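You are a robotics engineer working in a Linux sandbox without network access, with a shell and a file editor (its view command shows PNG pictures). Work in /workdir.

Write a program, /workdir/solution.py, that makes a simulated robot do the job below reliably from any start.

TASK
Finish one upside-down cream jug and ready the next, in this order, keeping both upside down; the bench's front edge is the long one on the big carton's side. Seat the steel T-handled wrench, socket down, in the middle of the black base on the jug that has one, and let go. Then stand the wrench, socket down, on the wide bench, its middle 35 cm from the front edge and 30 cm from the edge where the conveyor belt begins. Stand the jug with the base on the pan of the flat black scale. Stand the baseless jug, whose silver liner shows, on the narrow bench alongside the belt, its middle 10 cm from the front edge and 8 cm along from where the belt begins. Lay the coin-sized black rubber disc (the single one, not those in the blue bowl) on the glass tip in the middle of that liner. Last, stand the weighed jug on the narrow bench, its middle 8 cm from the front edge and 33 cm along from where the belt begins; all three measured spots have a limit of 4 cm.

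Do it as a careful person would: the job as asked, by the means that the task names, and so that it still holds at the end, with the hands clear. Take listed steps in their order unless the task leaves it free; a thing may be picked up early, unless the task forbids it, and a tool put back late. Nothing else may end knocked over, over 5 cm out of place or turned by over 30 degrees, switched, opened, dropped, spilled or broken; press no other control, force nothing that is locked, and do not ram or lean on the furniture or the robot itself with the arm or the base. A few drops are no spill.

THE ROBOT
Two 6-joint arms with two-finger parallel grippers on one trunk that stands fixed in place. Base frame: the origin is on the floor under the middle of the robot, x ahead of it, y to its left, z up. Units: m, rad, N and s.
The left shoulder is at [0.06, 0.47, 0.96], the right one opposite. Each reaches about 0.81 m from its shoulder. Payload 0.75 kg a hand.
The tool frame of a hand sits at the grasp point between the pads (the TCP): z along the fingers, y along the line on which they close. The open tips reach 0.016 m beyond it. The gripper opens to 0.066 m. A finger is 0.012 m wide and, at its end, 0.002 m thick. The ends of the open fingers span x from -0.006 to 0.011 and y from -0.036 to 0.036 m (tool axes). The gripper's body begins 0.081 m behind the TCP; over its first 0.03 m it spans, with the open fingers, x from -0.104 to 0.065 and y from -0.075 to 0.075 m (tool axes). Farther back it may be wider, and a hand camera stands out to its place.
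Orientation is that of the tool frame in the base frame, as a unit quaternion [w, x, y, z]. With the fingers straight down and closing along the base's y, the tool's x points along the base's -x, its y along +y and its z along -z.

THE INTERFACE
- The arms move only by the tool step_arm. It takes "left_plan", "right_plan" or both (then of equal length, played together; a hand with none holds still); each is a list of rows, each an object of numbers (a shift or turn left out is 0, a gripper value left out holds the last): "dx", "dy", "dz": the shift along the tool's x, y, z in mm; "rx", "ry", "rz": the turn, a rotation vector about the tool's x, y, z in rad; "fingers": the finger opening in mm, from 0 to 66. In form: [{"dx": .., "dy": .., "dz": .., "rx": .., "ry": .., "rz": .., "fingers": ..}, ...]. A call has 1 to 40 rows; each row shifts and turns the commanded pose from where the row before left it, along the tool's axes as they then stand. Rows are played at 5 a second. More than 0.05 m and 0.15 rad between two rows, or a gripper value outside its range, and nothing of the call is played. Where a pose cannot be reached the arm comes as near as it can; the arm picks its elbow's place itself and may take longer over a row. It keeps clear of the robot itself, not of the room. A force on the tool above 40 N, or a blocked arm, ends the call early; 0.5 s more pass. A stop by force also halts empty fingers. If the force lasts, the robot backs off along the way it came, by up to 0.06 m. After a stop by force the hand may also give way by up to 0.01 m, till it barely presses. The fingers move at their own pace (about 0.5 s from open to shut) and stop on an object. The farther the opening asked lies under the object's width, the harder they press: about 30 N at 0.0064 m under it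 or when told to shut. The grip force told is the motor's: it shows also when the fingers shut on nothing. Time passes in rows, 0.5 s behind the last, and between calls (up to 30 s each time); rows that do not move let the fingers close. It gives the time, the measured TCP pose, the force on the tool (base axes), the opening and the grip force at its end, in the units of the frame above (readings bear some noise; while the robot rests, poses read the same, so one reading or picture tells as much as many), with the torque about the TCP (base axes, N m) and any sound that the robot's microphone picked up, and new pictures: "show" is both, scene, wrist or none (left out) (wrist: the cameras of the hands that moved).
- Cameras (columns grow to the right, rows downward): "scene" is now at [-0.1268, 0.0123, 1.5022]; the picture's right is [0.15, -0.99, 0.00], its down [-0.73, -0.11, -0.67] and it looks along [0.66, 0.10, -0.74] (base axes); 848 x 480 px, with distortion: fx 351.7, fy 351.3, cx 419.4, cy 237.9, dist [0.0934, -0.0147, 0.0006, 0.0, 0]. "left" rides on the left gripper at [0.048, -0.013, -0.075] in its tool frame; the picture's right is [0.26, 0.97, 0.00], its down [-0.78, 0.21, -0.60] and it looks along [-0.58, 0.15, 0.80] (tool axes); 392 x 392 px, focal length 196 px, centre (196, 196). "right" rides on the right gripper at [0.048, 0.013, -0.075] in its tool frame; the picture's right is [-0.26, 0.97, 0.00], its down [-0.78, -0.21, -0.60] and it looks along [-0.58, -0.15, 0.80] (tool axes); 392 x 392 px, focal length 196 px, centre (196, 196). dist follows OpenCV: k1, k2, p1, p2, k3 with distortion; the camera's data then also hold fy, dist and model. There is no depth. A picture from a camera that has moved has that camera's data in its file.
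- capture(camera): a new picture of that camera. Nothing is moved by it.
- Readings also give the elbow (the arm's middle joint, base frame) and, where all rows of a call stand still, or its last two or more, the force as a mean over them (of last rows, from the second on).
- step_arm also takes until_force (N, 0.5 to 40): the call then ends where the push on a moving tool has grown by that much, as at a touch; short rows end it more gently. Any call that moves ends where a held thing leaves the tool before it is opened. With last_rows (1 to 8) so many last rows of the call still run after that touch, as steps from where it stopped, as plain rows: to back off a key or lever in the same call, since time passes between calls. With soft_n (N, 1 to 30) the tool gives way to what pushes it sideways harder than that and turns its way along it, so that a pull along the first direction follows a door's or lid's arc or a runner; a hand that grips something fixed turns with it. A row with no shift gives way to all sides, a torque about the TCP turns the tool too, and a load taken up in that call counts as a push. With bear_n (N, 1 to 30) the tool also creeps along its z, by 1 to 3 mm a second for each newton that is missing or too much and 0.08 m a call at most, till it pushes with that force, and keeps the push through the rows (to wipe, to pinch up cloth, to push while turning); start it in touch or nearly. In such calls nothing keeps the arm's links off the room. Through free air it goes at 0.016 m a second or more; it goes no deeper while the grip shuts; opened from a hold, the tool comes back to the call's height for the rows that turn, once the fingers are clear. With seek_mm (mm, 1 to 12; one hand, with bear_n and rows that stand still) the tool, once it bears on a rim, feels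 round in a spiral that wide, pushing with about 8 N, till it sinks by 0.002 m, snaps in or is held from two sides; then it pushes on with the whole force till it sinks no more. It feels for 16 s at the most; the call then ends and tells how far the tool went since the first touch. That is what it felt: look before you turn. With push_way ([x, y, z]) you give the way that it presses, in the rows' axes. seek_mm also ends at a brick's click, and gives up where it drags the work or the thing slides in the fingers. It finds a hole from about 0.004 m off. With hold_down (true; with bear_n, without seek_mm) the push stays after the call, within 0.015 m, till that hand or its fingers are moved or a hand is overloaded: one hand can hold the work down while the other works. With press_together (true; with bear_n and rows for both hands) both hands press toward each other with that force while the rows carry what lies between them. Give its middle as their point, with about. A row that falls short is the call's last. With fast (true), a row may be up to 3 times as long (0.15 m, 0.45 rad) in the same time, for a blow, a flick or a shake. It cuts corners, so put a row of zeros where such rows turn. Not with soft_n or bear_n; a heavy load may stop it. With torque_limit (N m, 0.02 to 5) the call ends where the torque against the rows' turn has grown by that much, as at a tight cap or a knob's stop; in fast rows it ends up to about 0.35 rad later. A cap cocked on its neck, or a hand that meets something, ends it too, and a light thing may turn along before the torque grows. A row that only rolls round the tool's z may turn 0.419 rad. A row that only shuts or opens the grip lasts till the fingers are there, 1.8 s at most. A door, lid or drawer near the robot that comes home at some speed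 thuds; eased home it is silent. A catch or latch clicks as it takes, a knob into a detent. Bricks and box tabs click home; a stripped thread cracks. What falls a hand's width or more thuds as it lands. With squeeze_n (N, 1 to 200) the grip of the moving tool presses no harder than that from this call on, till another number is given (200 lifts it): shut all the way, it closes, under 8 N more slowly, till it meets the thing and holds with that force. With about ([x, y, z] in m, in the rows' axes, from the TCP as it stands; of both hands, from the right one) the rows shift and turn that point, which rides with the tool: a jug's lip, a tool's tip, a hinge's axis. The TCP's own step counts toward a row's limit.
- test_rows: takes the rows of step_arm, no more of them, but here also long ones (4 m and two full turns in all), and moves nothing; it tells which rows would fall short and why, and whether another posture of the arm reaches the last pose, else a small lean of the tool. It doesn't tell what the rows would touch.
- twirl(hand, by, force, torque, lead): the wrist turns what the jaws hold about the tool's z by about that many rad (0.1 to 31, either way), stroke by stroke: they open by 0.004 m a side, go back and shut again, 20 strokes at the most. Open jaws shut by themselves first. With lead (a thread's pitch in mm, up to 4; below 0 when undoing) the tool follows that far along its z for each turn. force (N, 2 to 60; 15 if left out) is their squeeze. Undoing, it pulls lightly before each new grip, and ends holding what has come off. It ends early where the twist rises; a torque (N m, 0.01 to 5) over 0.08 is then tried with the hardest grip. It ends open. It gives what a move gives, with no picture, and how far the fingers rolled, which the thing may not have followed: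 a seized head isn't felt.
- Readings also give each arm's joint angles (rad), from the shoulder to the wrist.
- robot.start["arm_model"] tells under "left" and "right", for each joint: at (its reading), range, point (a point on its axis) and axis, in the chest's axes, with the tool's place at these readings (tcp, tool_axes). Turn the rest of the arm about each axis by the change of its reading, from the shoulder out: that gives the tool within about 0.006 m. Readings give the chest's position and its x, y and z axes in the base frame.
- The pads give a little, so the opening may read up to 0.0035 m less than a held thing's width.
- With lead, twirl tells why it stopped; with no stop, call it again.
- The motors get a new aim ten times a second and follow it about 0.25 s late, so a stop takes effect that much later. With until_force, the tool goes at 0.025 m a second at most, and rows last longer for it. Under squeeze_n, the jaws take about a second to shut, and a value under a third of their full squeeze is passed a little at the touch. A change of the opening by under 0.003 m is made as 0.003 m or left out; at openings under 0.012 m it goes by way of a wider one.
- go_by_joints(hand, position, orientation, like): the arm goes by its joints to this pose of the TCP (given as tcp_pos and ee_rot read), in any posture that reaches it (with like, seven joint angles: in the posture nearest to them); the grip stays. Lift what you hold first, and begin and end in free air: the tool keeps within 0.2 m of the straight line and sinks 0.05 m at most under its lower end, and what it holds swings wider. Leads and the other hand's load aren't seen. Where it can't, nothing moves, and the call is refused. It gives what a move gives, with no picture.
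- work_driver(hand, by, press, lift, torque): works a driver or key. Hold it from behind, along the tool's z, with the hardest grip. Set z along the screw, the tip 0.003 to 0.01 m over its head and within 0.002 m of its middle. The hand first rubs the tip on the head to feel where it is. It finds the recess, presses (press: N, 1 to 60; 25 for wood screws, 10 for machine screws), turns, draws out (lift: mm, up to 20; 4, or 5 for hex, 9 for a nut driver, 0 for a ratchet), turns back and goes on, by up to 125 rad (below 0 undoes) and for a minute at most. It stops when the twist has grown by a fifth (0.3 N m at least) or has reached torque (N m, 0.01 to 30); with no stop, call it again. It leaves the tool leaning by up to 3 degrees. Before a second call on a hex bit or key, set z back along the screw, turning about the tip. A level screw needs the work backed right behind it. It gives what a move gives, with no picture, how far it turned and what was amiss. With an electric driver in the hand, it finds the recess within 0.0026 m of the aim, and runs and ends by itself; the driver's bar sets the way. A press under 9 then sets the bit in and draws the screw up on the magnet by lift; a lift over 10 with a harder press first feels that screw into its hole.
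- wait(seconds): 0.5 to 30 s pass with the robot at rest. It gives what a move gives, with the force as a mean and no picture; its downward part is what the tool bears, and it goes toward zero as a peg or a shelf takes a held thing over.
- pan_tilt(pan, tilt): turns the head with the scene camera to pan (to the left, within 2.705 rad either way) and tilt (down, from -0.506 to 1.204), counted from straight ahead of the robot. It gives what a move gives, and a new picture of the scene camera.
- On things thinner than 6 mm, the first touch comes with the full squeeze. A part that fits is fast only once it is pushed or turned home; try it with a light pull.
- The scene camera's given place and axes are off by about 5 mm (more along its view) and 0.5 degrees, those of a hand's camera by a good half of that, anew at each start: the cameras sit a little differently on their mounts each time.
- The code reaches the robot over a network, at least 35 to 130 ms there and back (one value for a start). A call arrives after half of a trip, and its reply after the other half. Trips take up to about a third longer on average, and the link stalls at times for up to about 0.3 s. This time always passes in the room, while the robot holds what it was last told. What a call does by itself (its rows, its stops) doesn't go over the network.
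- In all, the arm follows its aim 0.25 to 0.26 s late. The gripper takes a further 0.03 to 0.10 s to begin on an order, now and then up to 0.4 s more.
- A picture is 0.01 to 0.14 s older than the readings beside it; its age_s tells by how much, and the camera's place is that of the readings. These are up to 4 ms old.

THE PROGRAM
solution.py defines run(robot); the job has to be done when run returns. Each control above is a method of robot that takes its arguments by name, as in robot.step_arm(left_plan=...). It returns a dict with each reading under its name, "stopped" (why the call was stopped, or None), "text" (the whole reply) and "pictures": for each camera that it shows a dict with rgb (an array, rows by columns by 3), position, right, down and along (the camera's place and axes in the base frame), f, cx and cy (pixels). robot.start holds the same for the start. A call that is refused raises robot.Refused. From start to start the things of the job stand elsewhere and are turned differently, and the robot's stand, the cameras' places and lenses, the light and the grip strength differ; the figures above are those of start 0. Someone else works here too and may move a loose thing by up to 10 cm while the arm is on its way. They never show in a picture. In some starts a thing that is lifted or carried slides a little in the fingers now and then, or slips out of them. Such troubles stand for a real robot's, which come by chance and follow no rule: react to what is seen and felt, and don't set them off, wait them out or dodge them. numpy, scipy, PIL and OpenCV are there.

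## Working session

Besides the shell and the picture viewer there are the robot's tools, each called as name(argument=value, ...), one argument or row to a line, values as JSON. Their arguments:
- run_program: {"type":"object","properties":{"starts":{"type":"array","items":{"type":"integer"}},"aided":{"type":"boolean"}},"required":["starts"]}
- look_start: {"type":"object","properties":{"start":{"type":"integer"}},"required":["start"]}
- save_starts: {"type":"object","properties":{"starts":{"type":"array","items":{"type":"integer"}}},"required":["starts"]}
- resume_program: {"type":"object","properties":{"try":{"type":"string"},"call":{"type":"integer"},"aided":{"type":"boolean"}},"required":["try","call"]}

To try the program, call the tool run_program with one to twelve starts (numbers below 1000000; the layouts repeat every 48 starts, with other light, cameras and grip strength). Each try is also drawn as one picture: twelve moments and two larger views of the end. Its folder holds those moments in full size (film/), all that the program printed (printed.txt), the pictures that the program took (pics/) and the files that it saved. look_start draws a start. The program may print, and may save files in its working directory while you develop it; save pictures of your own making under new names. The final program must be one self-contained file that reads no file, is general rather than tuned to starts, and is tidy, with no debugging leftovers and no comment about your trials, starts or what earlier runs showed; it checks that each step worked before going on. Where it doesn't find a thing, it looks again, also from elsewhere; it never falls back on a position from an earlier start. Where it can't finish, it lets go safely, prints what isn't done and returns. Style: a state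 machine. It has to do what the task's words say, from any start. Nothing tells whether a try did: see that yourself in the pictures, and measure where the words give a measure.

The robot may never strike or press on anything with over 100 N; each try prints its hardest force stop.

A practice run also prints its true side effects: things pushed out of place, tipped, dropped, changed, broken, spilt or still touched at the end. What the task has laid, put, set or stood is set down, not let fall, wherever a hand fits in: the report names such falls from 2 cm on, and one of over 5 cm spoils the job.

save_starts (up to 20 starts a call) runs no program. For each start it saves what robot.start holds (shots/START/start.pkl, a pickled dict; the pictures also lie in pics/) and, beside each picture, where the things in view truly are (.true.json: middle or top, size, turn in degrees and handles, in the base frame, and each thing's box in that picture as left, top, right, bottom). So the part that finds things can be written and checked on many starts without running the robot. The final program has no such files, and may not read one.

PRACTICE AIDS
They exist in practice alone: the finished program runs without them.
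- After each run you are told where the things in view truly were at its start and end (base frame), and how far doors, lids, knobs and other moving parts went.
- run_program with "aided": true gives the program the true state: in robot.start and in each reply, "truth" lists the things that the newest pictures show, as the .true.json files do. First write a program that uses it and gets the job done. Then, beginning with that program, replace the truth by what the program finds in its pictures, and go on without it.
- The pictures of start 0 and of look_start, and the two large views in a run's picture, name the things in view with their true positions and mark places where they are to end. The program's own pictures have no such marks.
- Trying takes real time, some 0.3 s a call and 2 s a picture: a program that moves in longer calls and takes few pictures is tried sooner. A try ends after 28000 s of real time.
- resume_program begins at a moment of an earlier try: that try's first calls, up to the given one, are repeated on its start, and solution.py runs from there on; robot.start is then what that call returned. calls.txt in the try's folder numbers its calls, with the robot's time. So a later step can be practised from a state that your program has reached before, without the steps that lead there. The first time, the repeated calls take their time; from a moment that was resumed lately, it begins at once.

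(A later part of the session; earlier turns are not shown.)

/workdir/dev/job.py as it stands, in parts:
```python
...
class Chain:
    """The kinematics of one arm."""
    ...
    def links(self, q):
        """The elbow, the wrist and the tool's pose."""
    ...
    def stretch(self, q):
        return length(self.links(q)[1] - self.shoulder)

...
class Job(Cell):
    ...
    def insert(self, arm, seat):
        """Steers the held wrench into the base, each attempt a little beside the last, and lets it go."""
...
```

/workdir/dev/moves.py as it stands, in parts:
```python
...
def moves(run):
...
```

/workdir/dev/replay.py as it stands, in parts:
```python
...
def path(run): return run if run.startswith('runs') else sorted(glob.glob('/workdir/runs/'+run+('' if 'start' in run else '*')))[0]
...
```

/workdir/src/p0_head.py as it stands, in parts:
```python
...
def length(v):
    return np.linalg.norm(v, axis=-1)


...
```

```bash
cd /workdir && cat src/p6*.py
```

```text
# ---------------------------------------------------------------- the job

SPOTS = {"wrench": (0.35, 0.30), "baseless": (0.10, -0.08), "based": (0.08, -0.33)}
SPOT_LIMIT, HEAD_ERROR = 0.04, 0.008
SPARE_SPOTS = grid([0.07, 0.15, 0.23], np.linspace(-0.33, 0.15, 7))
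SEAT_LIMITS = {"wrench": (0.004, 0.003, 0.09), "disc": (0.003, 0.0025, 0.15)}    # aside, too high, leaning
MOST_TRIES, MOST_NUDGES = 14, 3


class Job(Cell):
    """Each state looks whether its step is done. If so it names the next state, else it acts and looks again."""

    STEPS = {
        "prepare": "getting ready",
        "seat_wrench": "seating the wrench in the base",
        "stand_wrench": "standing the wrench on the wide bench",
        "weigh_jug": "standing the jug with the base on the scale",
        "stand_baseless": "standing the baseless jug on the narrow bench",
        "lay_disc": "laying the disc on the glass tip",
        "stand_weighed": "standing the weighed jug on the narrow bench",
        "look_over": "making sure that all still stands",
    }

    def __init__(self, robot):
        super().__init__(robot)
        self.weighed, self.nudges = False, 0
        self.slants = cycle([0.0, 0.7, -0.7])    # so that looks at the same thing differ

    def run(self):
        state, tries = "prepare", dict.fromkeys(self.STEPS, 0)
        while state in self.STEPS and tries[state] < MOST_TRIES:
            tries[state] += 1
            try:
                if any(arm.load for arm in self.arms.values()):
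                    raise Trouble("a hand is not free")
                state = getattr(self, state)()
                if not tries.get(state):
                    self.tried_holds.clear()
            except Trouble as trouble:
                print(f"Trouble while {self.STEPS[state]}: {trouble}.")
                self.let_go()
        if state == "done":
            print("The job is done.")
        else:
            self.give_up()
            print("Not done: " + "; ".join(list(self.STEPS.values())[list(self.STEPS).index(state):]) + ".")

    # ---- the states

    def prepare(self):
        for arm in self.arms.values():
            if not arm.mount:
                arm.reset()
                self.calibrate(arm)
                self.park(but=self.arms["right"] if arm.hand == "left" else None)
        return "seat_wrench"

    def seat_wrench(self):
        if self.is_seated("wrench"):
            return "stand_wrench"
        self.survey("based", "wrench")
        jug, wrench = self.things["based"], self.things["wrench"]
        seats = [jug @ upright(BasedJug.SEAT * UP, np.pi / 4 + k * np.pi / 2) for k in range(4)]
        goals = [(seat, 0.3 * abs(wrap(seat.yaw() - wrench.yaw())) + self.onward_strain(seat)) for seat in seats]
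        arm, seat = self.fetch("wrench", goals, 0.03)
        self.persist(self.insert, arm, jug.inverse() @ seat)
        return "seat_wrench"

    def stand_wrench(self):
        if self.on_jug("wrench") and "wrench" not in self.riding:
            self.inspect("wrench", afresh=True)
        self.survey("wrench")
        if self.stands_on("wrench", self.spot_of("wrench")):
            return "weigh_jug"
        self.move_to("wrench", self.spot_of("wrench"), 0.028)
        return "stand_wrench"

    def weigh_jug(self):
        if not self.weighed:
            self.survey("based", "scale")
            self.weighed = self.stands_on("based", self.pan())
        if self.weighed:
            return "stand_baseless"
        self.move_to("based", self.pan(), 0.04, [self.spot_of("baseless").p])
        return "weigh_jug"

    def stand_baseless(self):
        self.survey("baseless")
        if self.stands_on("baseless", self.spot_of("baseless")):
            return "lay_disc"
        later = self.spot_of("based").p
        self.move_to("baseless", self.spot_of("baseless"), 0.022, [later, later + 0.07 * LEFT])
        return "stand_baseless"

    def lay_disc(self):
        if self.is_seated("disc"):
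            return "stand_weighed"
        self.nudges += 1
        if "disc" in self.riding and self.nudges <= MOST_NUDGES and self.nudge_disc():
            return "lay_disc"
        self.nudges = 0
        self.survey("baseless", "disc")
        jug = self.things["baseless"]
        goals = [(upright(jug.put(BaselessJug.SEAT * UP), yaw), 0.2 * abs(yaw)) for yaw in ALL_ROUND]
        arm, seat = self.fetch("disc", goals, 0.03)
        self.lay(arm, jug.inverse() @ seat)
        return "lay_disc"

    def stand_weighed(self):
        self.survey("based")
        if self.stands_on("based", self.spot_of("based")):
            return "look_over"
        self.move_to("based", self.spot_of("based"), 0.02)
        return "stand_weighed"

    def look_over(self):
        self.survey(*SPOTS)
        for name, state in zip(SPOTS, ("stand_wrench", "stand_baseless", "stand_weighed")):
            if not self.stands_on(name, self.spot_of(name), slack=HEAD_ERROR):
                return state
        return "done"

    # ---- where things belong

    def spot_of(self, name):
        return self.bench @ upright((*SPOTS[name], 0.0))

    def middle_of(self, name, place):
        """The point of a thing that belongs over the place: on the pan, that is the jug's axis."""
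        return SHAPES[name].middle if place.p[2] < BENCH_HEIGHT + 0.005 else np.zeros(3)

    def stands_on(self, name, place, slack=0.0):
        miss = self.things[name].put(self.middle_of(name, place)) - place.p
        return length(miss[:2]) < SPOT_LIMIT - HEAD_ERROR - length(SHAPES[name].middle) + slack and abs(miss[2]) < 0.05

    def goals(self, name, start, place, later=()):
        """The poses that put a thing on a place, with their costs in turning, crowding and blocking later places."""
        shape, goals = SHAPES[name], []
        is_jug = isinstance(shape, Jug)
        for by in np.linspace(-1.8, 1.8, 19) if is_jug else ALL_ROUND:
            goal = upright(place.p, start.yaw() + by) @ upright(-self.middle_of(name, place))
            way = [upright(start.p + (goal.p - start.p) * s, start.yaw() + by * s) for s in (0.25, 0.5, 0.75)] * is_jug
            room = min(self.clearance(pose.put(shape.skin()) + 0.045 * UP, name) for pose in [*way, goal])
            blocking = sum(max(0.13 - length((goal.put(0.13 * AHEAD) - point)[:2]), 0) for point in later)
            if room > 0.002:
                goals.append((goal, (0.6 if is_jug else 0.1) * abs(by) + 150 * max(0.025 - room, 0) + 20 * blocking))
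        return goals

    def spare_goals(self, name, start):
        """The poses on free bench at which a thing may be left for a while, with their costs."""
        goals = []
        for inward, along in SPARE_SPOTS:
            place = self.bench @ upright((inward, along, 0.0))
            room = self.clearance(place.p + np.outer([0.2], UP), name)
            free = self.clearance(place.put(SHAPES[name].skin()) + 0.005 * UP, name) > 0.012
            if free and ("scale" in self.things or inward < 0.1) and length(place.p - start.p) > 0.05:
                goals += [(goal, cost + 60 * max(0.12 - room, 0) + 4 * abs(along))
                          for goal, cost in self.goals(name, start, place)]
        return goals

    def onward_strain(self, seat):
        """How hard it would be for the left hand to take the wrench from this seat."""
        return min(6.0, *(self.arms["left"].strain(seat @ hold.tool) + hold.cost for hold in HOLDS["wrench"]))

    # ---- moving them

    def fetch(self, name, goals, height):
        """Takes and lifts a thing so that it can go to one of the goals; gives the arm and that goal."""
        choice = self.choose(name, goals)
        chosen = choice or self.choose(name, self.spare_goals(name, self.things[name]))
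        if not chosen:
            self.false_leads += [(name, self.things[name])] * 2 * (name == "disc")
            raise Trouble(f"no hand can take the {name} where it has to go")
        arm, hold, goal = chosen
        self.take(arm, name, hold)
        self.lift(arm, height)
        if not choice:
            self.carry(arm, goal)
            raise Trouble(f"the {name} had to be set down elsewhere for a better hold")
        return arm, goal

    def move_to(self, name, place, height, later=()):
        goals = self.goals(name, self.things[name], place, later)
        arm, goal = self.fetch(name, goals, height)
        self.persist(self.carry, arm, [*self.easiest(arm, goals), goal][0])

    def easiest(self, arm, goals):
        """The goals at which this hand can best leave its load, as that now sits in the fingers."""
        costs = [(cost + self.placing_cost(arm, self.holding(arm, goal.shifted(arm.offset)), arm.load.name), goal)
                 for goal, cost in goals]
        return leading([(-cost, goal) for cost, goal in costs if cost < np.inf], 3)

    def persist(self, action, arm, target):
        """Tries an action with a load again while that is still held, after a new look at the things."""
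        for _ in range(2):
            try:
                return action(arm, target)
            except Trouble as trouble:
                if not arm.holds():
                    raise
                print(f"Trouble with the {arm.load.name}: {trouble}.")
                self.lift_clear(arm)
                if action != self.carry:
                    self.survey(JUG_OF[arm.load.name])
        return action(arm, target)

    def compare(self, arm, seat, extent=0.004):
        """Measures the load and its jug in one picture; gives the seat's pose, and the load's in the seat's frame."""
        view = arm.look()
        self.check_load(arm, view)
        if arm.load.is_askew:
            raise Trouble(f"the {arm.load.name} sits askew in the fingers")
        seat = self.measure(arm, JUG_OF[arm.load.name], extent, view) @ seat
        return seat, seat.inverse() @ arm.tool() @ arm.load.pose

    def steer(self, arm, seat, height, speed=0.04):
        """Moves the load to a height over its seat, which is given in the jug's frame."""
        jug = self.things[JUG_OF[arm.load.name]].shifted(arm.offset)
        arm.move(self.holding(arm, jug @ seat @ upright(height * UP)), speed=speed)

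    def hover(self, arm, seat, lip):
        """Steers the load by the camera till it hangs true over its seat's lip; gives the way on to the seat."""
        self.steer(arm, seat, lip + 0.007)
        for _ in range(10):
            place, miss = self.compare(arm, seat)
            way = place.R @ -miss.p
            if length(way[:2]) > 0.005 or not 0.002 < miss.p[2] - lip < 0.014 or length(turn_of(miss.R)) > 0.035:
                self.steer(arm, seat, lip + 0.007)
            elif length(way[:2]) > 0.001:
                arm.inch(way * [1, 1, 0])
            else:
                return way
        raise Trouble(f"the {arm.load.name} does not come to rest over its seat")

    def offer(self, arm, seat, lip):
        """Lowers the load into its seat till it is held up; gives the height that it then has over the seat."""
        way = self.hover(arm, seat, lip)
        bottom = arm.tool().p[2] + way[2]
        arm.inch(way + 0.002 * UP, lip - 0.001)
        return arm.tool().p[2] - bottom

    def insert(self, arm, seat):
        """Steers the held wrench into the base, each attempt a little beside the last, and lets it go."""
        over = self.holding(arm, self.things["based"].shifted(arm.offset) @ seat @ upright(0.045 * UP))
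        self.travel(arm, over.shifted(over.R @ [-0.012, 0.05 * SIDE[arm.hand], 0.0]), then=over)
        self.compare(arm, seat, 0.04)
        self.steer(arm, seat, 0.03, speed=0.06)
        self.compare(arm, seat, 0.012)
        for attempt in range(5):
            self.offer(arm, seat @ upright(0.0007 * np.sqrt(attempt) * heading(2.4 * attempt)), BasedJug.LIP)
            miss = self.compare(arm, seat)[1]
            if miss.p[2] + Wrench.OUTER * length(miss.tilt()) < BasedJug.LIP - 0.003:
                arm.touch_down(0.004, 0.012)
                return self.release(arm)
            arm.rise(0.01)
        raise Trouble("the wrench does not go into the base")

    def lay(self, arm, seat):
        """Steers the held disc onto the glass tip and lets it go."""
        jug = self.things["baseless"].shifted(arm.offset)
        tool = self.holding(arm, jug @ seat)
        self.travel(arm, self.vantage(arm, tool, jug.put(Jug.top * UP), 0.25), then=tool)
        self.compare(arm, seat, 0.04)
        self.steer(arm, seat, 0.045, speed=0.08)
        self.compare(arm, seat, 0.012)
        self.steer(arm, seat, 0.025)
        for _ in range(3):
            if self.offer(arm, seat, BaselessJug.LIP) < BaselessJug.LIP + 0.001:
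                return self.release(arm)
        raise Trouble("the disc does not come down on the tip")

    def nudge_disc(self):
        """Pushes a disc that leans on the glass tip home, by shutting the fingers part way along its slope."""
        lying = self.riding["disc"]
        aside, downhill = length(lying.p[:2]), unit(lying.R[:, 2] * [1, 1, 0])
        if aside > Disc.RADIUS or length(lying.tilt()) < 0.2:
            return False
        self.riding["disc"] = upright(BaselessJug.SEAT * UP - 0.002 * (downhill + UP), bearing(downhill))
        self.things["disc"] = self.things["baseless"] @ self.riding["disc"]
        holds = [hold._replace(opening=min(hold.opening + 2 * aside, WIDE_OPEN))
                 for hold in HOLDS["disc"] if abs(hold.tool.R[0, 1]) > 0.99]
        choice = self.choose("disc", [(self.things["disc"], 0.0)], holds)
        if choice:
            arm, hold, _ = choice
            self.approach(arm, "disc", hold)
            arm.grip(0.028, hold.force)
            self.withdraw(arm, hold.opening)
        return bool(choice)

    def inspect(self, name, afresh):
        """Looks how a thing lies on its jug, from where the hand is or afresh; gives its pose in the seat's frame."""
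        under, height = JUG_OF[name], SHAPES[JUG_OF[name]].SEAT * UP
        self.riding.pop(name, None)
        if afresh:
            self.survey(under)
        point = self.things[under].put(height)
        arm = min(self.arms.values(), key=lambda arm: length((arm.shoulder if afresh else arm.tool().p) - point))
        if afresh:
            above = fingers_down(point, bearing(point - arm.shoulder) + next(self.slants), 0.2)
            self.travel(arm, self.vantage(arm, above, point + arm.offset, 0.18 if name == "disc" else 0.21))
        with suppress(Trouble):
            view = arm.look()
            jug = self.measure(arm, under, 0.04 if afresh else 0.012, view)
            seat = upright(jug.put(height), self.things[name].yaw())
            seen = find_resting(view, SHAPES[name], seat)
            if seen.share > 0.6 and seen.count > 35:
                self.riding[name], self.things[name] = jug.inverse() @ seen.pose, seen.pose.shifted(-arm.offset)
                return seat.inverse() @ seen.pose
        return None

    def is_seated(self, name):
        """Whether a thing lies in its seat; where the first look leaves doubt, a second one decides."""
        for afresh in (False, True):
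            miss = self.on_jug(name) and self.inspect(name, afresh)
            if miss:
                worst = np.max(np.array([length(miss.p[:2]), miss.p[2], length(miss.tilt())]) / SEAT_LIMITS[name])
                if worst < 1:
                    self.riding[name] = upright(self.riding[name].p - miss.p[2] * UP, self.riding[name].yaw())
                if not 1 <= worst < 2:
                    return worst < 1
        return False

    def let_go(self):
        """Sets down what a hand still holds on free bench, and frees the hands."""
        self.riding.clear()
        for arm in self.arms.values():
            if arm.holds():
                self.lift_clear(arm)
            for goal in self.refuges(arm) if arm.holds() else ():
                if arm.holds():
                    with suppress(Trouble):
                        self.carry(arm, goal)
            with suppress(Trouble):
                if arm.load and not arm.holds():
                    self.unload(arm)
                if not arm.load and arm.tool().p[2] < HIGH:
                    arm.grip(max(arm.width(), 0.04))
                    arm.move(backed(arm.tool(), 0.05), speed=0.06)
                    arm.reset()

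    def refuges(self, arm):
        """The best poses at which this hand can leave its load."""
        name, origin = arm.load.name, arm.load.origin.shifted(-arm.offset)
        now = (arm.tool() @ arm.load.pose).shifted(-arm.offset)
        goals = self.spare_goals(name, now)
        if name == "wrench":
            goals += self.goals(name, now, self.spot_of(name))
        if origin.p[2] < BENCH_HEIGHT + 0.05:
            goals.append((upright(origin.p, origin.yaw()), -5.0))
        return self.easiest(arm, goals)

    def give_up(self):
        """Lowers what could not be put aside where it is, and takes the hands away."""
        for arm in self.arms.values():
            if arm.holds():
                with suppress(Trouble):
                    self.set_down(arm, 0.4)
        with suppress(Trouble):
            self.park()


def run(robot):
    Job(robot).run()
```

```bash
cd /workdir && grep -v ' S \|check_load\|held H' runs/039_start61/out.txt | cut -c1-190 | sed -n 1,110p; cat /tmp/t.py
```

```text
#0 prepare t=0.0 socket w [ 338. -338.  756.] y-136 t0 z0.72; based va [ 333. -148.  841.] y78 t0 z0.72; baseless [384.  75. 841.] y178 t0 z0.72; rubber t [ 330. -260.  724.] y-90 t0 z0.72
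  #0-1 by_joints [  0.1 -19.3  91.   -0.1 108.8   0.1] [  0.1 -19.3  91.   -0.1 108.8   0.1] t 0.8 cpu 0.0
  #4 fingers 1 0.98 [-2.3  1.   2.4]
  #4 fingers 2 0.98 [-2.3  1.   2.4]
  #1-4 calibrate [ 50.1 -14.  -77.3] cpu 0.1
  #5-6 by_joints [ 29.3  -7.7  81.1  -0.1 107.   29.3] [ 29.3  -7.7  81.1  -0.1 107.   29.3] t 9.0 cpu 0.0
  #9 fingers 1 0.96 [ 1.  -1.2 -1.3]
  #9 fingers 2 0.95 [ 1.  -1.2 -1.3]
  #6-9 calibrate [ 46.9  14.1 -72.3] cpu 0.2
#10 seat_wrench t=15.7 socket w [ 338. -338.  756.] y-136 t0 z0.72; based va [ 333. -148.  841.] y78 t0 z0.72; baseless [384.  75. 841.] y178 t0 z0.72; rubber t [ 330. -260.  724.] y-90 t0 z
  #10-10 is_seated False true [  10.2 -165.5 -244. ] t0 dyaw 11.0 cpu 0.0
  #11-11 choose right z [0.18, 0.17, -0.97] p [ 335.3 -334.4  781.9] q [ 22.8  12.1 140.2  20.5  15.3 -41.2] dyaw -12 q [50.4 -0.3 98.2 -4.6 68.5 18.8] cpu 0.0
  #13 find H Wrench 0.84/179 [ 344.6 -351.   714.9] yaw 49.3 tilt [-3.8 -3.7] d [  7.6 -10.4  -5.3]
  #15 find H Wrench 0.81/278 [ 331.3 -332.   719.5] yaw 50.1 tilt [0.2 2.3] d [3.  4.9 4.1]
  #11-20 take w 7.2 off [ 0.7  4.4 -0.5] skew [-5.1  0.   1.3] held-nominal [-0.8  0.2  0.2] cpu 0.3
  #24 find H BasedJug 0.83/74 [ 323.3 -164.2  721.5] yaw 81.8 tilt [1.7 1.6] d [ 4.3 -4.5  1.8]
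  #23-24 compare est [ 31.7 -29.4  47.4] [-2.3 -0.8 -4.4] true [ 31.2 -31.5  45. ] t1 dyaw -3.0 cpu 0.7
  #26 find H BasedJug 0.88/95 [ 341.4 -172.   721.8] yaw 81.8 tilt [-0.1 -1.8] d [1.  2.9 2.1]
  #25-26 compare est [ 0.5 -2.7 28.6] [ 1.4  0.8 -0.4] true [ 1.2 -3.5 29. ] t2 dyaw 1.0 cpu 0.1
  #28 find H BasedJug 0.85/97 [ 331.6 -171.4  722.1] yaw 81.8 tilt [-0.1 -0.2] d [-0.3  0.3  0.3]
  #27-28 compare est [ 0.8 -1.1 15.9] [ 0.1 -0.   0.1] true [ 0.2 -1.5 16. ] t0 dyaw 1.0 cpu 2.2
  #28-30 inch [-0.8  1.1 -0. ] lead [-2.6 15.1  2.6  2.   3.8 -1.7] cpu 0.0
  #31 find H BasedJug 0.89/101 [ 331.9 -170.2  722.3] yaw 81.8 tilt [ 0.1 -0.1] d [0.5 0.3 0.2]
  #30-31 compare est [-0.4 -0.4 14.5] [0.  0.1 0.2] true [-0.8 -0.5 14. ] t0 dyaw 1.0 cpu 0.1
  #31-46 inch [  0.4   0.4 -12.5] lead [ 1.6 16.8 -0.1 -5.3  0.1  3.3] cpu 0.0
  #47 find H BasedJug 0.76/95 [ 329.9 -171.1  721.8] yaw 81.8 tilt [-0.1  0.2] d [-0.3  0.2 -0.4]
  #46-47 compare est [0.3 0.9 2.7] [-0.2  0.8  0.1] true [0.2 1.5 2. ] t1 dyaw 1.0 cpu 2.4
  #47-50 touch_down True lag [1.2 0.7 0.2] F [6.3, 9.8, 16.2] cpu 0.0
#54 seat_wrench t=84.2 socket w [ 328. -171. 1000.] y-146 t0 z0.964; based va [ 333. -148.  841.] y78 t0 z0.72; baseless [384.  75. 841.] y178 t0 z0.72; rubber t [ 330. -260.  724.] y-90 t0 
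  #55 find H BasedJug 0.87/104 [ 332.2 -170.2  722.4] yaw 81.8 tilt [-0.  -0.2] d [0.3 0.1 0.6]
  #55 rest H Wrench 0.82/271 [ 330.9 -169.6  965.8] yaw 37.8 tilt [-0.8  1.3] d [ 0.9  1.4 -0.6]
  #54-55 is_seated True true [0.2 1.5 0. ] t0 dyaw 1.0 cpu 0.9
#55 stand_wrench t=85.0 socket w [ 328. -171. 1000.] y-146 t0 z0.964; based va [ 333. -148.  841.] y78 t0 z0.72; baseless [384.  75. 841.] y178 t0 z0.72; rubber t [ 330. -260.  724.] y-90 t0
  #57-57 choose left z [0.52, -0.77, -0.36] p [ 281.1 -202.7 1029.2] q [ 77.3  39.3  60.9 -58.9  23.2 -25.2] dyaw 30 q [ 21.9  44.9 110.5  -5.6 -44.3 -87.5] cpu 0.1
  #59 find H WrenchedJug 0.68/171 [ 354.5 -145.9  718.1] yaw 85.0 tilt [ 2.8 -2.4] d [18.7 12.6 -2.4]
  #61 find H WrenchedJug 0.54/133 [ 335.8 -160.1  715.8] yaw 85.1 tilt [0.6 0.3] d [-1.7  1.3 -1.9]
  #57-70 take w 7.2 off [11.5  7.8 -4.1] skew [-0.9 -1.3 -3.3] held-nominal [1.5 0.4 0.5] cpu 2.2
  #74 STOP stretch 0.571 the left arm was stopped: stopped in row 18 (left hand): the force on the tool passed its limit at 40 N (the readings are from after the stop); the co
  #75-76 by_joints [ 22.8  43.1  86.1 -20.1 -12.6 -71.7] [ 22.8  43.2  85.2 -19.4 -11.6 -72.8] t 131.7 cpu 0.0
  #81-86 touch_down True lag [-6.8 -0.7 -6.7] F [-10.2, 3.7, 11.2] cpu 0.0
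#90 stand_wrench t=155.7 socket w [621. 271. 756.] y-155 t0 z0.72; based va [ 332. -147.  841.] y79 t0 z0.72; baseless [384.  75. 841.] y178 t0 z0.72; rubber t [ 330. -260.  724.] y-90 t0 z0
  #91-92 by_joints [ 22.6 -18.  113.8 -13.9  10.2 -83.6] [ 22.6 -17.1 113.7 -11.9  10.7 -85.6] t 159.8 cpu 0.0
  #94-94 choose left z [0.43, 0.21, -0.88] p [620.4 270.7 782.8] q [ 26.4  50.4  68.4 -29.   46.7  66.1] dyaw -30 q [ 19.7  41.8  85.9 -14.1  26.3  23.2] cpu 0.0
  #96 find H Wrench 0.82/188 [617.6 280.7 717.5] yaw 26.1 tilt [0.7 1.2] d [-9.4  3.4  1.7]
  #98 find H Wrench 0.82/279 [621.2 278.1 718.6] yaw 26.3 tilt [0.1 0. ] d [-0.1 -0.6  0.3]
  #94-103 take w 7.6 off [ 4.6  9.1 -1.4] skew [ 0.  -2.1 -3.8] held-nominal [0.9 0.1 0.3] cpu 0.4
  #107 STOP stretch 0.541 the left arm was stopped: stopped in row 13 (left hand): the held thing left the tool; the commanded pose is now the measured one
Trouble while standing the wrench on the wide bench: the left arm was stopped: stopped in row 13 (left hand): the held thing left the tool; the commanded pose is now the measured one.
#107 let_go t=193.0 
  #109-110 by_joints [ 22.5  35.3  65.4 -13.1  62.4  28.6] [ 22.5  35.2  65.6 -13.1  62.1  28.8] t 198.0 cpu 0.0
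#110 stand_wrench t=198.0 socket w [660. 290. 756.] y-176 t0 z0.72; based va [ 332. -147.  841.] y79 t0 z0.72; baseless [384.  75. 841.] y178 t0 z0.72; rubber t [ 330. -260.  724.] y-90 t0 z
  #112-112 choose left z [0.48, 0.03, -0.88] p [659.9 287.2 782.9] q [ 20.3  52.9  63.2 -16.4  40.6  30.6] dyaw -15 q [18.8 41.8 85.6 -7.9 26.4 10. ] cpu 0.0
  #114 find H Wrench 0.84/187 [662.2 293.3 719. ] yaw 4.4 tilt [-1.  -0.1] d [ 1.7 -1.7  0.4]
  #116 find H Wrench 0.76/263 [661.3 296.6 718.9] yaw 4.9 tilt [0.3 0. ] d [-0.5 -0.2  0.3]
  #112-122 take w 7.6 off [ 5.6  9.3 -1.1] skew [-0.8 -2.  -3.4] held-nominal [0.2 0.1 0.7] cpu 0.4
  #128 STOP stretch 0.555 the left arm was stopped: stopped in row 5 (left hand): the force on the tool passed its limit at 40 N (the readings are from after the stop); the com
  #129 STOP stretch 0.558 the left arm was stopped: stopped in row 7 (left hand): the force on the tool passed its limit at 40 N (the readings are from after the stop); the com
  #130 STOP stretch 0.558 the left arm was stopped: stopped in row 5 (left hand): the force on the tool passed its limit at 40 N (the readings are from after the stop); the com
  #131 STOP stretch 0.558 the left arm was stopped: stopped in row 6 (left hand): the force on the tool passed its limit at 40 N (the readings are from after the stop); the com
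Trouble with the wrench: the left arm was stopped: stopped in row 6 (left hand): the force on the tool passed its limit at 40 N (the readings are from after the stop); the commanded pose is 
  #132 STOP stretch 0.559 the left arm was stopped: stopped in row 5 (left hand): the force on the tool passed its limit at 40 N (the readings are from after the stop); the com
  #133 STOP stretch 0.560 the left arm was stopped: stopped in row 6 (left hand): the force on the tool passed its limit at 40 N (the readings are from after the stop); the com
  #134 STOP stretch 0.560 the left arm was stopped: stopped in row 6 (left hand): the force on the tool passed its limit at 40 N (the readings are from after the stop); the com
  #135 STOP stretch 0.560 the left arm was stopped: stopped in row 6 (left hand): the force on the tool passed its limit at 40 N (the readings are from after the stop); the com
Trouble with the wrench: the left arm was stopped: stopped in row 6 (left hand): the force on the tool passed its limit at 40 N (the readings are from after the stop); the commanded pose is 
  #136 STOP stretch 0.560 the left arm was stopped: stopped in row 3 (left hand): the force on the tool passed its limit at 40 N (the readings are from after the stop); the com
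  #137 STOP stretch 0.560 the left arm was stopped: stopped in row 5 (left hand): the force on the tool passed its limit at 40 N (the readings are from after the stop); the com
  #138 STOP stretch 0.560 the left arm was stopped: stopped in row 6 (left hand): the force on the tool passed its limit at 40 N (the readings are from after the stop); the com
  #139 STOP stretch 0.560 the left arm was stopped: stopped in row 4 (left hand): the force on the tool passed its limit at 40 N (the readings are from after the stop); the com
Trouble while standing the wrench on the wide bench: the left arm was stopped: stopped in row 4 (left hand): the force on the tool passed its limit at 40 N (the readings are from after the s
#139 let_go t=247.3 
  #145 STOP stretch 0.596 the left arm was stopped: stopped in row 4 (left hand): the force on the tool passed its limit at 40 N (the readings are from after the stop); the com
  #146 STOP stretch 0.597 the left arm was stopped: stopped in row 4 (left hand): the force on the tool passed its limit at 40 N (the readings are from after the stop); the com
  #147 STOP stretch 0.594 the left arm was stopped: stopped in row 4 (left hand): the force on the tool passed its limit at 40 N (the readings are from after the stop); the com
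  #148 STOP stretch 0.596 the left arm was stopped: stopped in row 5 (left hand): the force on the tool passed its limit at 40 N (the readings are from after the stop); the com
  #149 STOP stretch 0.596 the left arm was stopped: stopped in row 5 (left hand): the force on the tool passed its limit at 40 N (the readings are from after the stop); the com
  #150 STOP stretch 0.599 the left arm was stopped: stopped in row 6 (left hand): the force on the tool passed its limit at 40 N (the readings are from after the stop); the com
  #151 STOP stretch 0.598 the left arm was stopped: stopped in row 4 (left hand): the force on the tool passed its limit at 40 N (the readings are from after the stop); the com
  #152 STOP stretch 0.598 the left arm was stopped: stopped in row 4 (left hand): the force on the tool passed its limit at 40 N (the readings are from after the stop); the com
Trouble while standing the wrench on the wide bench: a hand is not free.
#152 let_go t=276.9 
  #153 STOP stretch 0.598 the left arm was stopped: stopped in row 3 (left hand): the force on the tool passed its limit at 40 N (the readings are from after the stop); the com
  #154 STOP stretch 0.599 the left arm was stopped: stopped in row 5 (left hand): the force on the tool passed its limit at 40 N (the readings are from after the stop); the com
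  #155 STOP stretch 0.600 the left arm was stopped: stopped in row 6 (left hand): the force on the tool passed its limit at 40 N (the readings are from after the stop); the com
  #156 STOP stretch 0.600 the left arm was stopped: stopped in row 4 (left hand): the force on the tool passed its limit at 40 N (the readings are from after the stop); the com
  #157 STOP stretch 0.602 the left arm was stopped: stopped in row 5 (left hand): the force on the tool passed its limit at 40 N (the readings are from after the stop); the com
  #158 STOP stretch 0.601 the left arm was stopped: stopped in row 4 (left hand): the force on the tool passed its limit at 40 N (the readings are from after the stop); the com
  #159 STOP stretch 0.598 the left arm was stopped: stopped in row 4 (left hand): the force on the tool passed its limit at 40 N (the readings are from after the stop); the com
  #160 STOP stretch 0.600 the left arm was stopped: stopped in row 6 (left hand): the force on the tool passed its limit at 40 N (the readings are from after the stop); the com
  #161 STOP stretch 0.602 the left arm was stopped: stopped in row 6 (left hand): the force on the tool passed its limit at 40 N (the readings are from after the stop); the com
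  #162 STOP stretch 0.603 the left arm was stopped: stopped in row 6 (left hand): the force on the tool passed its limit at 40 N (the readings are from after the stop); the com
  #163 STOP stretch 0.605 the left arm was stopped: stopped in row 8 (left hand): the arm was blocked; the commanded pose is now the measured one
Trouble while standing the wrench on the wide bench: a hand is not free.
#163 let_go t=294.2 
  #164 STOP stretch 0.604 the left arm was stopped: stopped in row 3 (left hand): the force on the tool passed its limit at 40 N (the readings are from after the stop); the com
  #165 STOP stretch 0.605 the left arm was stopped: stopped in row 5 (left hand): the force on the tool passed its limit at 40 N (the readings are from after the stop); the com
  #166 STOP stretch 0.604 the left arm was stopped: stopped in row 10 (left hand): the force on the tool passed its limit at 40 N (the readings are from after the stop); the co
  #167 STOP stretch 0.606 the left arm was stopped: stopped in row 6 (left hand): the force on the tool passed its limit at 40 N (the readings are from after the stop); the com
  #168 STOP stretch 0.606 the left arm was stopped: stopped in row 6 (left hand): the force on the tool passed its limit at 40 N (the readings are from after the stop); the com
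  #169 STOP stretch 0.606 the left arm was stopped: stopped in row 5 (left hand): the arm was blocked; the commanded pose is now the measured one
  #170 STOP stretch 0.605 the left arm was stopped: stopped in row 3 (left hand): the force on the tool passed its limit at 40 N (the readings are from after the stop); the com
  #171 STOP stretch 0.604 the left arm was stopped: stopped in row 8 (left hand): the force on the tool passed its limit at 40 N (the readings are from after the stop); the com
  #172 STOP stretch 0.604 the left arm was stopped: stopped in row 12 (left hand): the force on the tool passed its limit at 40 N (the readings are from after the stop); the co
  #173 STOP stretch 0.604 the left arm was stopped: stopped in row 4 (left hand): the force on the tool passed its limit at 40 N (the readings are from after the stop); the com
Trouble while standing the wrench on the wide bench: a hand is not free.
#173 let_go t=312.0 
  #174 STOP stretch 0.605 the left arm was stopped: stopped in row 5 (left hand): the force on the tool passed its limit at 40 N (the readings are from after the stop); the com
  #175 STOP stretch 0.604 the left arm was stopped: stopped in row 4 (left hand): the force on the tool passed its limit at 40 N (the readings are from after the stop); the com
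  #176 STOP stretch 0.605 the left arm was stopped: stopped in row 6 (left hand): the force on the tool passed its limit at 40 N (the readings are from after the stop); the com
  #177 STOP stretch 0.604 the left arm was stopped: stopped in row 4 (left hand): the force on the tool passed its limit at 40 N (the readings are from after the stop); the com
import sys
from moves import *
def torques(C,q,r,h):
    T=C.forward(q); F=np.array(r[h+'_wrist_force']); M=np.array(r[h+'_ft_torque']); out=[]
    for e in np.eye(6):
        P=C.forward(q+1e-5*e); out.append((F@(P.p-T.p)+M@turn_of(P.R@T.R.T))/1e-5)
    return np.array(out)
if __name__=='__main__':
  run,h=sys.argv[1:3]; L=rec.load('/workdir/runs/'+run); C=Chain(h)
  for m in moves(run):
    if m['h']==h and int(sys.argv[3])<=m['n']<=int(sys.argv[4]):
        print(m['n'],'dq',(m['q']-m['q0'])[1:3]*1000,'lag',(m['q']-m['c'][-1])[[1,2,4]]*1000,'tau',torques(C,m['q'],L[m['n']][2],h)[[1,2,4]].round(2).tolist(),'F',m['F'],'s %.3f r %.2f'%(C.stretch(m['q']),length((m['p']-C.shoulder)[:2])),'g',m['g'])
```

```bash
cd /workdir && ./py /tmp/t.py 039_start61 left 118 140; cat /tmp/r.py
```

```text
118 dq [ 91. -86.] lag [ 2.4 21.4  0.2] tau [1.43, 6.11, 4.36] F [-22.5   8.3   4.9] s 0.541 r 0.63 g 0.1
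119 dq [ 28. -26.] lag [ 2.7 26.1 -9.5] tau [2.27, 6.96, 4.31] F [-26.4   8.8   3.7] s 0.545 r 0.63 g 0.1
120 dq [ 3. -8.] lag [ 4.5 22.7 -6.3] tau [1.68, 6.58, 4.25] F [-26.1   9.1   4.6] s 0.546 r 0.63 g 0.0
121 dq [ 0. -2.] lag [28.3 12.7  1.9] tau [3.74, 5.27, 2.68] F [-14.8   6.   -2. ] s 0.546 r 0.63 g 0.0
122 dq [ 0. -4.] lag [28.3  8.7  4.9] tau [0.78, 0.78, 0.58] F [-0.7  0.5 -0.4] s 0.547 r 0.63 g 22.1
123 dq [  0. -14.] lag [119.2  18.8  -1.1] tau [11.51, 0.9, -3.32] F [ 23.7  -8.8 -26.4] s 0.549 r 0.62 g 21.8
124 dq [-2.  0.] lag [48.2 13.6  3.6] tau [4.26, 1.83, -0.06] F [ 2.1 -0.3 -7.8] s 0.549 r 0.62 g 22.0
125 dq [ 0. -1.] lag [48.2 12.6  3.6] tau [3.83, 1.67, -0.06] F [ 1.6 -0.7 -7. ] s 0.549 r 0.62 g 21.8
126 dq [  0. -16.] lag [119.   13.7   2.2] tau [12.04, 2.65, -2.34] F [ 16.8  -6.7 -25.4] s 0.551 r 0.62 g 22.5
127 dq [ -1. -12.] lag [52.7 -3.9 18.9] tau [7.25, 7.36, 3.28] F [-15.7   6.4  -7.7] s 0.552 r 0.62 g 21.6
140 dq [0. 3.] lag [91.1 35.1 -5.5] tau [11.58, 0.73, -3.53] F [ 28.  -10.1 -25. ] s 0.559 r 0.63 g 21.9
import sys; sys.path.insert(0,'/workdir/dev')
from replay import *
run,lo,hi=sys.argv[1],int(sys.argv[2]),int(sys.argv[3])
def hook(m,J,F):
    f=m.Arm.send
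    def send(a,poses,*p,**k):
        if lo<=F.n+1<=hi and poses:
            q=a.joints(); print(F.n+1,'q',np.degrees(q).round(1),'lag',(a.lag()*1000).round(),'mid',(a.friction(q)[0]*1000).round(),'half',(a.friction(q)[1]*1000).round())
            for P in poses[:int(sys.argv[4])]: print('     ',((a.inverse(P,q)-q)*1000).round())
        return f(a,poses,*p,**k)
    m.Arm.send=send
    g=m.Cell.routes
    def routes(s,arm,start,end):
        for r,al in g(s,arm,start,end):
            if lo<=F.n+1<=hi: print('route',[np.degrees(x).round().tolist() for x in r[1:]],al)
            yield r,al
    m.Cell.routes=routes
replay(run,hi+1,hook=hook)
```

```bash
cd /workdir && cat dev/moves.py; ./py /tmp/r.py 039_start61 123 131 8 2>&1 | cut -c1-150 | head -90
```

```text
"""per-call joint moves from a run's log: start q, commanded start/end, end q"""
import sys; sys.path.insert(0,'/workdir/dev')
from job import *; import rec,glob
np.set_printoptions(suppress=True,precision=1,linewidth=220)
def pose(r,h):
    w,x,y,z=r[h+'_ee_rot']; return Pose(np.array(r[h+'_tcp_pos']),Rotation.from_quat([x,y,z,w]).as_matrix())
def moves(run):
    L=rec.load('/workdir/runs/'+run); aim={h:pose(L[0][2],h) for h in SIDE}; out=[]
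    for n,(nm,k,r) in enumerate(L[1:],1):
        for h in SIDE:
            C=Chain(h); q0=np.delete(L[n-1][2][h+'_joint angles'],2); A=[aim[h]]
            if nm=='go_by_joints' and k['hand']==h:
                w,x,y,z=k['orientation']; aim[h]=Pose(np.array(k['position']),Rotation.from_quat([x,y,z,w]).as_matrix()); continue
            elif nm=='step_arm' and h+'_plan' in k:
                for w in k[h+'_plan']: aim[h]=aim[h]@Pose(np.array([w.get(a,0) for a in('dx','dy','dz')])/1000,turn([w.get(a,0) for a in('rx','ry','rz')])); A.append(aim[h])
            else: continue
            if r['stopped'] or 'out of reach' in r.get('text',''): aim[h]=pose(r,h); continue
            q=np.delete(r[h+'_joint angles'],2); c=[C.inverse(a,q) for a in A]
            if any(x is None for x in c): continue
            out.append(dict(n=n,h=h,q0=q0,q=q,c=np.array(c),w=r[h+'_gripper_width'],g=r[h+'_grip_force'],p=pose(r,h).p,t=r['clock'],F=np.array(r[h+'_wrist_force'])))
    return out
if __name__=='__main__':
    for m in moves(sys.argv[1]):
        if int(sys.argv[2])<=m['n']<=int(sys.argv[3]):
            print(m['n'],len(m['c'])-1,' | '.join('%6.1f %5.1f %5.1f'%((m['c'][-1]-m['c'][0])[j]*1e3,(m['q']-m['q0'])[j]*1e3,(m['q']-m['c'][-1])[j]*1e3) for j in range(6)))
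Trouble while standing the wrench on the wide bench: the left arm was stopped: stopped in row 13 (left hand): the held thing left the tool; the comman
123 q [ 19.   53.5  62.3 -15.   40.6  29.9] lag [ 1. 30.  8.  3.  4.  2.] mid [-0. 47. 17.  2. -3.  2.] half [ 3. 25.  8.  2.  4.  3.]
      [ -1. -76. -27.  -1.  11.  -6.]
      [ -1. -85. -27.   4.  20. -10.]
      [ -1. -97. -28.   8.  33. -15.]
      [  -1. -109.  -28.   11.   46.  -20.]
      [  -1. -117.  -30.   14.   56.  -24.]
      [  -1. -121.  -33.   15.   60.  -25.]
124 q [ 19.   53.4  61.4 -14.2  44.   28.8] lag [-0. 80. 18. -1. -2.  6.] mid [-0. 51. 13.  2. -0.  3.] half [ 3. 25.  8.  2.  4.  3.]
      [  0. -51. -13.  -2.   0.  -3.]
126 q [ 19.   53.3  61.4 -14.3  44.2  28.8] lag [-0. 49. 12. -0.  3.  3.] mid [-0. 51. 13.  2. -0.  3.] half [ 3. 25.  8.  2.  4.  3.]
      [  0. -81. -23.   1.  10.  -7.]
      [  0. -92. -24.   5.  22. -12.]
      [   0. -105.  -24.    9.   36.  -17.]
      [   0. -116.  -27.   12.   49.  -21.]
      [   0. -120.  -29.   13.   54.  -23.]
127 q [ 19.   53.2  60.5 -13.5  47.4  27.5] lag [ 0. 80. 14.  1.  3. -0.] mid [-0. 53.  9.  3.  4. -0.] half [ 3. 25.  8.  2.  4.  3.]
      [  0. -53.  -9.  -3.  -4.   0.]
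route [[19.0, 53.0, 60.0, -13.0, 48.0, 28.0], [17.0, 40.0, 79.0, -2.0, 39.0, 4.0], [17.0, 40.0, 79.0, -2.0, 39.0, 4.0]] 0.0
128 q [ 19.   53.2  59.7 -13.4  48.2  27.5] lag [-0. 53. -5.  5. 18. -0.] mid [-0. 53.  9.  3.  4. -0.] half [ 3. 25.  8.  2.  4.  3.]
      [ -0. -85. -18.   3.   7.  -9.]
      [  -5. -101.  -18.    9.   21.  -23.]
      [  -6. -121.  -18.   17.   38.  -41.]
      [  -7. -137.  -18.   24.   52.  -55.]
      [  -8. -144.  -18.   27.   58.  -61.]
      [ -8. -97.   9.  30.  38. -67.]
      [ -9. -97.  33.  37.  13. -82.]
      [-11. -97.  62.  45. -17. -99.]
129 q [ 18.8  53.1  58.3 -12.4  51.1  25.7] lag [ 0.  0. -0.  0.  0.  0.] mid [-0. 53.  9.  3.  4. -0.] half [ 3. 25.  8.  2.  4.  3.]
      [ 0. -0.  0.  0. -0.  0.]
      [ -0. -84. -18.   2.   6.  -8.]
      [  -1. -101.  -18.    8.   19.  -22.]
      [  -6. -120.  -18.   16.   35.  -38.]
      [  -7. -136.  -18.   22.   48.  -51.]
      [  -7. -143.  -18.   24.   54.  -56.]
      [ -8. -96.  10.  27.  33. -62.]
      [ -9. -96.  35.  33.   6. -75.]
130 q [ 18.8  53.1  57.3 -11.5  53.6  23.3] lag [ 0.  0. -0.  0.  0.  0.] mid [-0. 53.  9.  3.  4. -0.] half [ 3. 25.  8.  2.  4.  3.]
      [ 0. -0.  0.  0. -0.  0.]
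      [ -0. -84. -18.   2.   6.  -8.]
      [  -4. -100.  -18.    8.   18.  -20.]
      [  -6. -120.  -18.   14.   33.  -34.]
      [  -7. -136.  -18.   20.   45.  -46.]
      [  -7. -143.  -18.   22.   50.  -51.]
      [ -8. -95.   7.  24.  33. -54.]
      [ -8. -95.  27.  28.  10. -63.]
131 q [ 19.   53.1  57.3 -11.4  53.2  23.6] lag [ 0. -0.  0.  0.  0.  0.] mid [-0. 53.  9.  3.  4. -0.] half [ 3. 25.  8.  2.  4.  3.]
      [ 0.  0. -0.  0.  0.  0.]
      [ -0. -84. -18.   2.   6.  -8.]
      [  -5. -101.  -18.    8.   19.  -20.]
      [  -6. -120.  -18.   14.   34.  -34.]
      [  -7. -136.  -18.   20.   46.  -46.]
      [  -8. -143.  -18.   22.   51.  -51.]
      [ -8. -96.   7.  24.  34. -55.]
      [ -9. -96.  27.  28.  11. -64.]
Trouble with the wrench: the left arm was stopped: stopped in row 6 (left hand): the force on the tool passed its limit at 40 N (the readings are from
```

```bash
cd /workdir && cat > /tmp/stall.py <<'E'
import sys,os,glob; sys.path.insert(0,'/workdir/dev')
from moves import *
import pickle
rows=[]
for d in sorted(glob.glob('/workdir/runs/03[0-9]_start*')):
    run=os.path.basename(d)
    try: M=moves(run)
    except Exception as e: continue
    for m in M:
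        C=Chain(m['h']); e,w,t=C.links(m['q0']); 
        r=[length((x-C.shoulder)[:2]) for x in (e,w,t.p)]
        laden=m['g']>12 and 0.002<m['w']<0.03
        lag=(m['q']-m['c'][-1])[1]; dq=(m['q']-m['q0'])[1]
        e,w,t=C.links(m['q']); r1=[length((x-C.shoulder)[:2]) for x in (e,w,t.p)]
        rows.append((run,m['n'],m['h'],laden,m['w'],lag,dq,*r,*r1,C.stretch(m['q0'])))
pickle.dump(rows,open('/tmp/stall.pkl','wb'))
print('stalled')
for x in rows:
    if x[5]>0.09: print(x[0],x[1],x[2],'laden' if x[3] else '-','w%.1f lag %.0f dq %.0f'%(x[4]*1e3,x[5]*1e3,x[6]*1e3),np.round(x[7:13],3).tolist())
print('lifted')
L=[x for x in rows if x[3] and x[6]<-0.008]
L.sort(key=lambda x:-(x[7]*0.6+x[8]+x[9]))
for x in L[:40]: print(x[0],x[1],x[2],'w%.1f lag %.0f dq %.0f'%(x[4]*1e3,x[5]*1e3,x[6]*1e3),np.round(x[7:13],3).tolist())
E
./py /tmp/stall.py 2>&1 | cut -c1-140 | head -90
```

```text
stalled
039_start61 123 left laden w7.6 lag 119 dq 0 [0.276, 0.547, 0.63, 0.276, 0.549, 0.623]
039_start61 126 left laden w7.6 lag 119 dq 0 [0.276, 0.549, 0.623, 0.276, 0.551, 0.618]
039_start61 140 left laden w7.6 lag 91 dq 0 [0.275, 0.559, 0.602, 0.275, 0.558, 0.626]
039_start61 141 left laden w7.6 lag 91 dq 0 [0.275, 0.558, 0.626, 0.275, 0.558, 0.626]
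039_start61 187 left laden w6.5 lag 123 dq 14 [0.301, 0.6, 0.563, 0.302, 0.602, 0.564]
lifted
036_start8 80 left w6.0 lag 13 dq -14 [0.268, 0.566, 0.744, 0.265, 0.557, 0.739]
039_start60 75 left w7.7 lag 21 dq -12 [0.26, 0.56, 0.738, 0.258, 0.549, 0.73]
038_start27 71 left w7.2 lag 23 dq -10 [0.258, 0.557, 0.734, 0.256, 0.547, 0.727]
036_start19 134 left w7.0 lag 72 dq -11 [0.239, 0.535, 0.713, 0.237, 0.536, 0.714]
032_start10 171 left w5.1 lag -2 dq -33 [0.248, 0.524, 0.707, 0.242, 0.538, 0.728]
038_start25 93 left w5.3 lag 64 dq -77 [0.263, 0.514, 0.695, 0.251, 0.422, 0.606]
038_start20 437 left w7.4 lag 65 dq -13 [0.229, 0.524, 0.706, 0.226, 0.525, 0.707]
034_start6 95 left w5.4 lag 63 dq -72 [0.262, 0.506, 0.687, 0.25, 0.427, 0.612]
035_start7 86 left w6.1 lag 67 dq -87 [0.265, 0.502, 0.683, 0.25, 0.401, 0.595]
038_start27 73 left w7.2 lag 68 dq -68 [0.256, 0.504, 0.684, 0.244, 0.407, 0.591]
032_start0 70 left w8.1 lag 72 dq -22 [0.22, 0.513, 0.696, 0.215, 0.513, 0.695]
039_start56 72 left w4.9 lag 65 dq -121 [0.271, 0.502, 0.674, 0.252, 0.436, 0.614]
036_start8 82 left w6.0 lag 65 dq -64 [0.264, 0.5, 0.679, 0.254, 0.431, 0.616]
038_start22 83 left w5.2 lag 68 dq -56 [0.253, 0.503, 0.681, 0.243, 0.425, 0.588]
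038_start23 59 left w7.4 lag 69 dq -9 [0.221, 0.513, 0.683, 0.219, 0.516, 0.687]
039_start67 119 left w7.1 lag 71 dq -54 [0.273, 0.539, 0.623, 0.265, 0.539, 0.625]
039_start54 80 left w7.8 lag 63 dq -29 [0.248, 0.492, 0.675, 0.243, 0.405, 0.594]
035_start9 75 left w7.2 lag 64 dq -11 [0.208, 0.499, 0.676, 0.205, 0.502, 0.68]
039_start61 104 left w7.6 lag 78 dq -40 [0.272, 0.537, 0.596, 0.266, 0.539, 0.597]
039_start61 77 left w7.2 lag 60 dq -37 [0.249, 0.484, 0.661, 0.242, 0.378, 0.568]
032_start4 92 left w6.6 lag 65 dq -27 [0.203, 0.496, 0.673, 0.197, 0.494, 0.671]
035_start13 72 left w5.8 lag 66 dq -33 [0.247, 0.482, 0.659, 0.241, 0.399, 0.583]
039_start58 69 left w6.8 lag 64 dq -26 [0.241, 0.483, 0.661, 0.236, 0.385, 0.564]
032_start0 174 left w4.4 lag 29 dq -49 [0.222, 0.521, 0.628, 0.212, 0.508, 0.615]
032_start15 103 left w7.4 lag 71 dq -56 [0.267, 0.527, 0.59, 0.258, 0.527, 0.591]
034_start10 71 left w7.4 lag 54 dq -39 [0.238, 0.478, 0.656, 0.23, 0.375, 0.547]
039_start54 169 left w3.7 lag 26 dq -16 [0.227, 0.526, 0.61, 0.223, 0.522, 0.61]
039_start68 221 left w3.7 lag 21 dq -9 [0.227, 0.526, 0.605, 0.225, 0.524, 0.607]
035_start7 115 left w7.1 lag 66 dq -56 [0.261, 0.515, 0.596, 0.252, 0.514, 0.596]
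035_start18 130 left w7.0 lag 63 dq -10 [0.199, 0.485, 0.662, 0.196, 0.49, 0.667]
034_start6 160 right w3.6 lag 61 dq -339 [0.225, 0.524, 0.606, 0.143, 0.43, 0.509]
039_start67 187 left w3.7 lag 20 dq -37 [0.226, 0.526, 0.594, 0.219, 0.518, 0.582]
035_start13 144 left w3.9 lag 27 dq -28 [0.219, 0.519, 0.603, 0.213, 0.511, 0.588]
032_start5 61 left w8.3 lag 68 dq -23 [0.193, 0.484, 0.652, 0.188, 0.484, 0.651]
039_start74 61 left w5.2 lag 61 dq -9 [0.193, 0.477, 0.649, 0.191, 0.483, 0.655]
039_start56 101 left w7.2 lag 71 dq -54 [0.256, 0.504, 0.581, 0.247, 0.503, 0.58]
036_start19 168 left w7.3 lag 68 dq -55 [0.251, 0.494, 0.592, 0.241, 0.494, 0.591]
035_start26 82 left w7.2 lag 64 dq -30 [0.186, 0.474, 0.64, 0.178, 0.473, 0.638]
038_start20 628 right w23.7 lag 43 dq -733 [0.2, 0.5, 0.599, 0.006, 0.284, 0.388]
036_start11 102 left w7.2 lag 65 dq -57 [0.251, 0.494, 0.575, 0.241, 0.494, 0.574]
```

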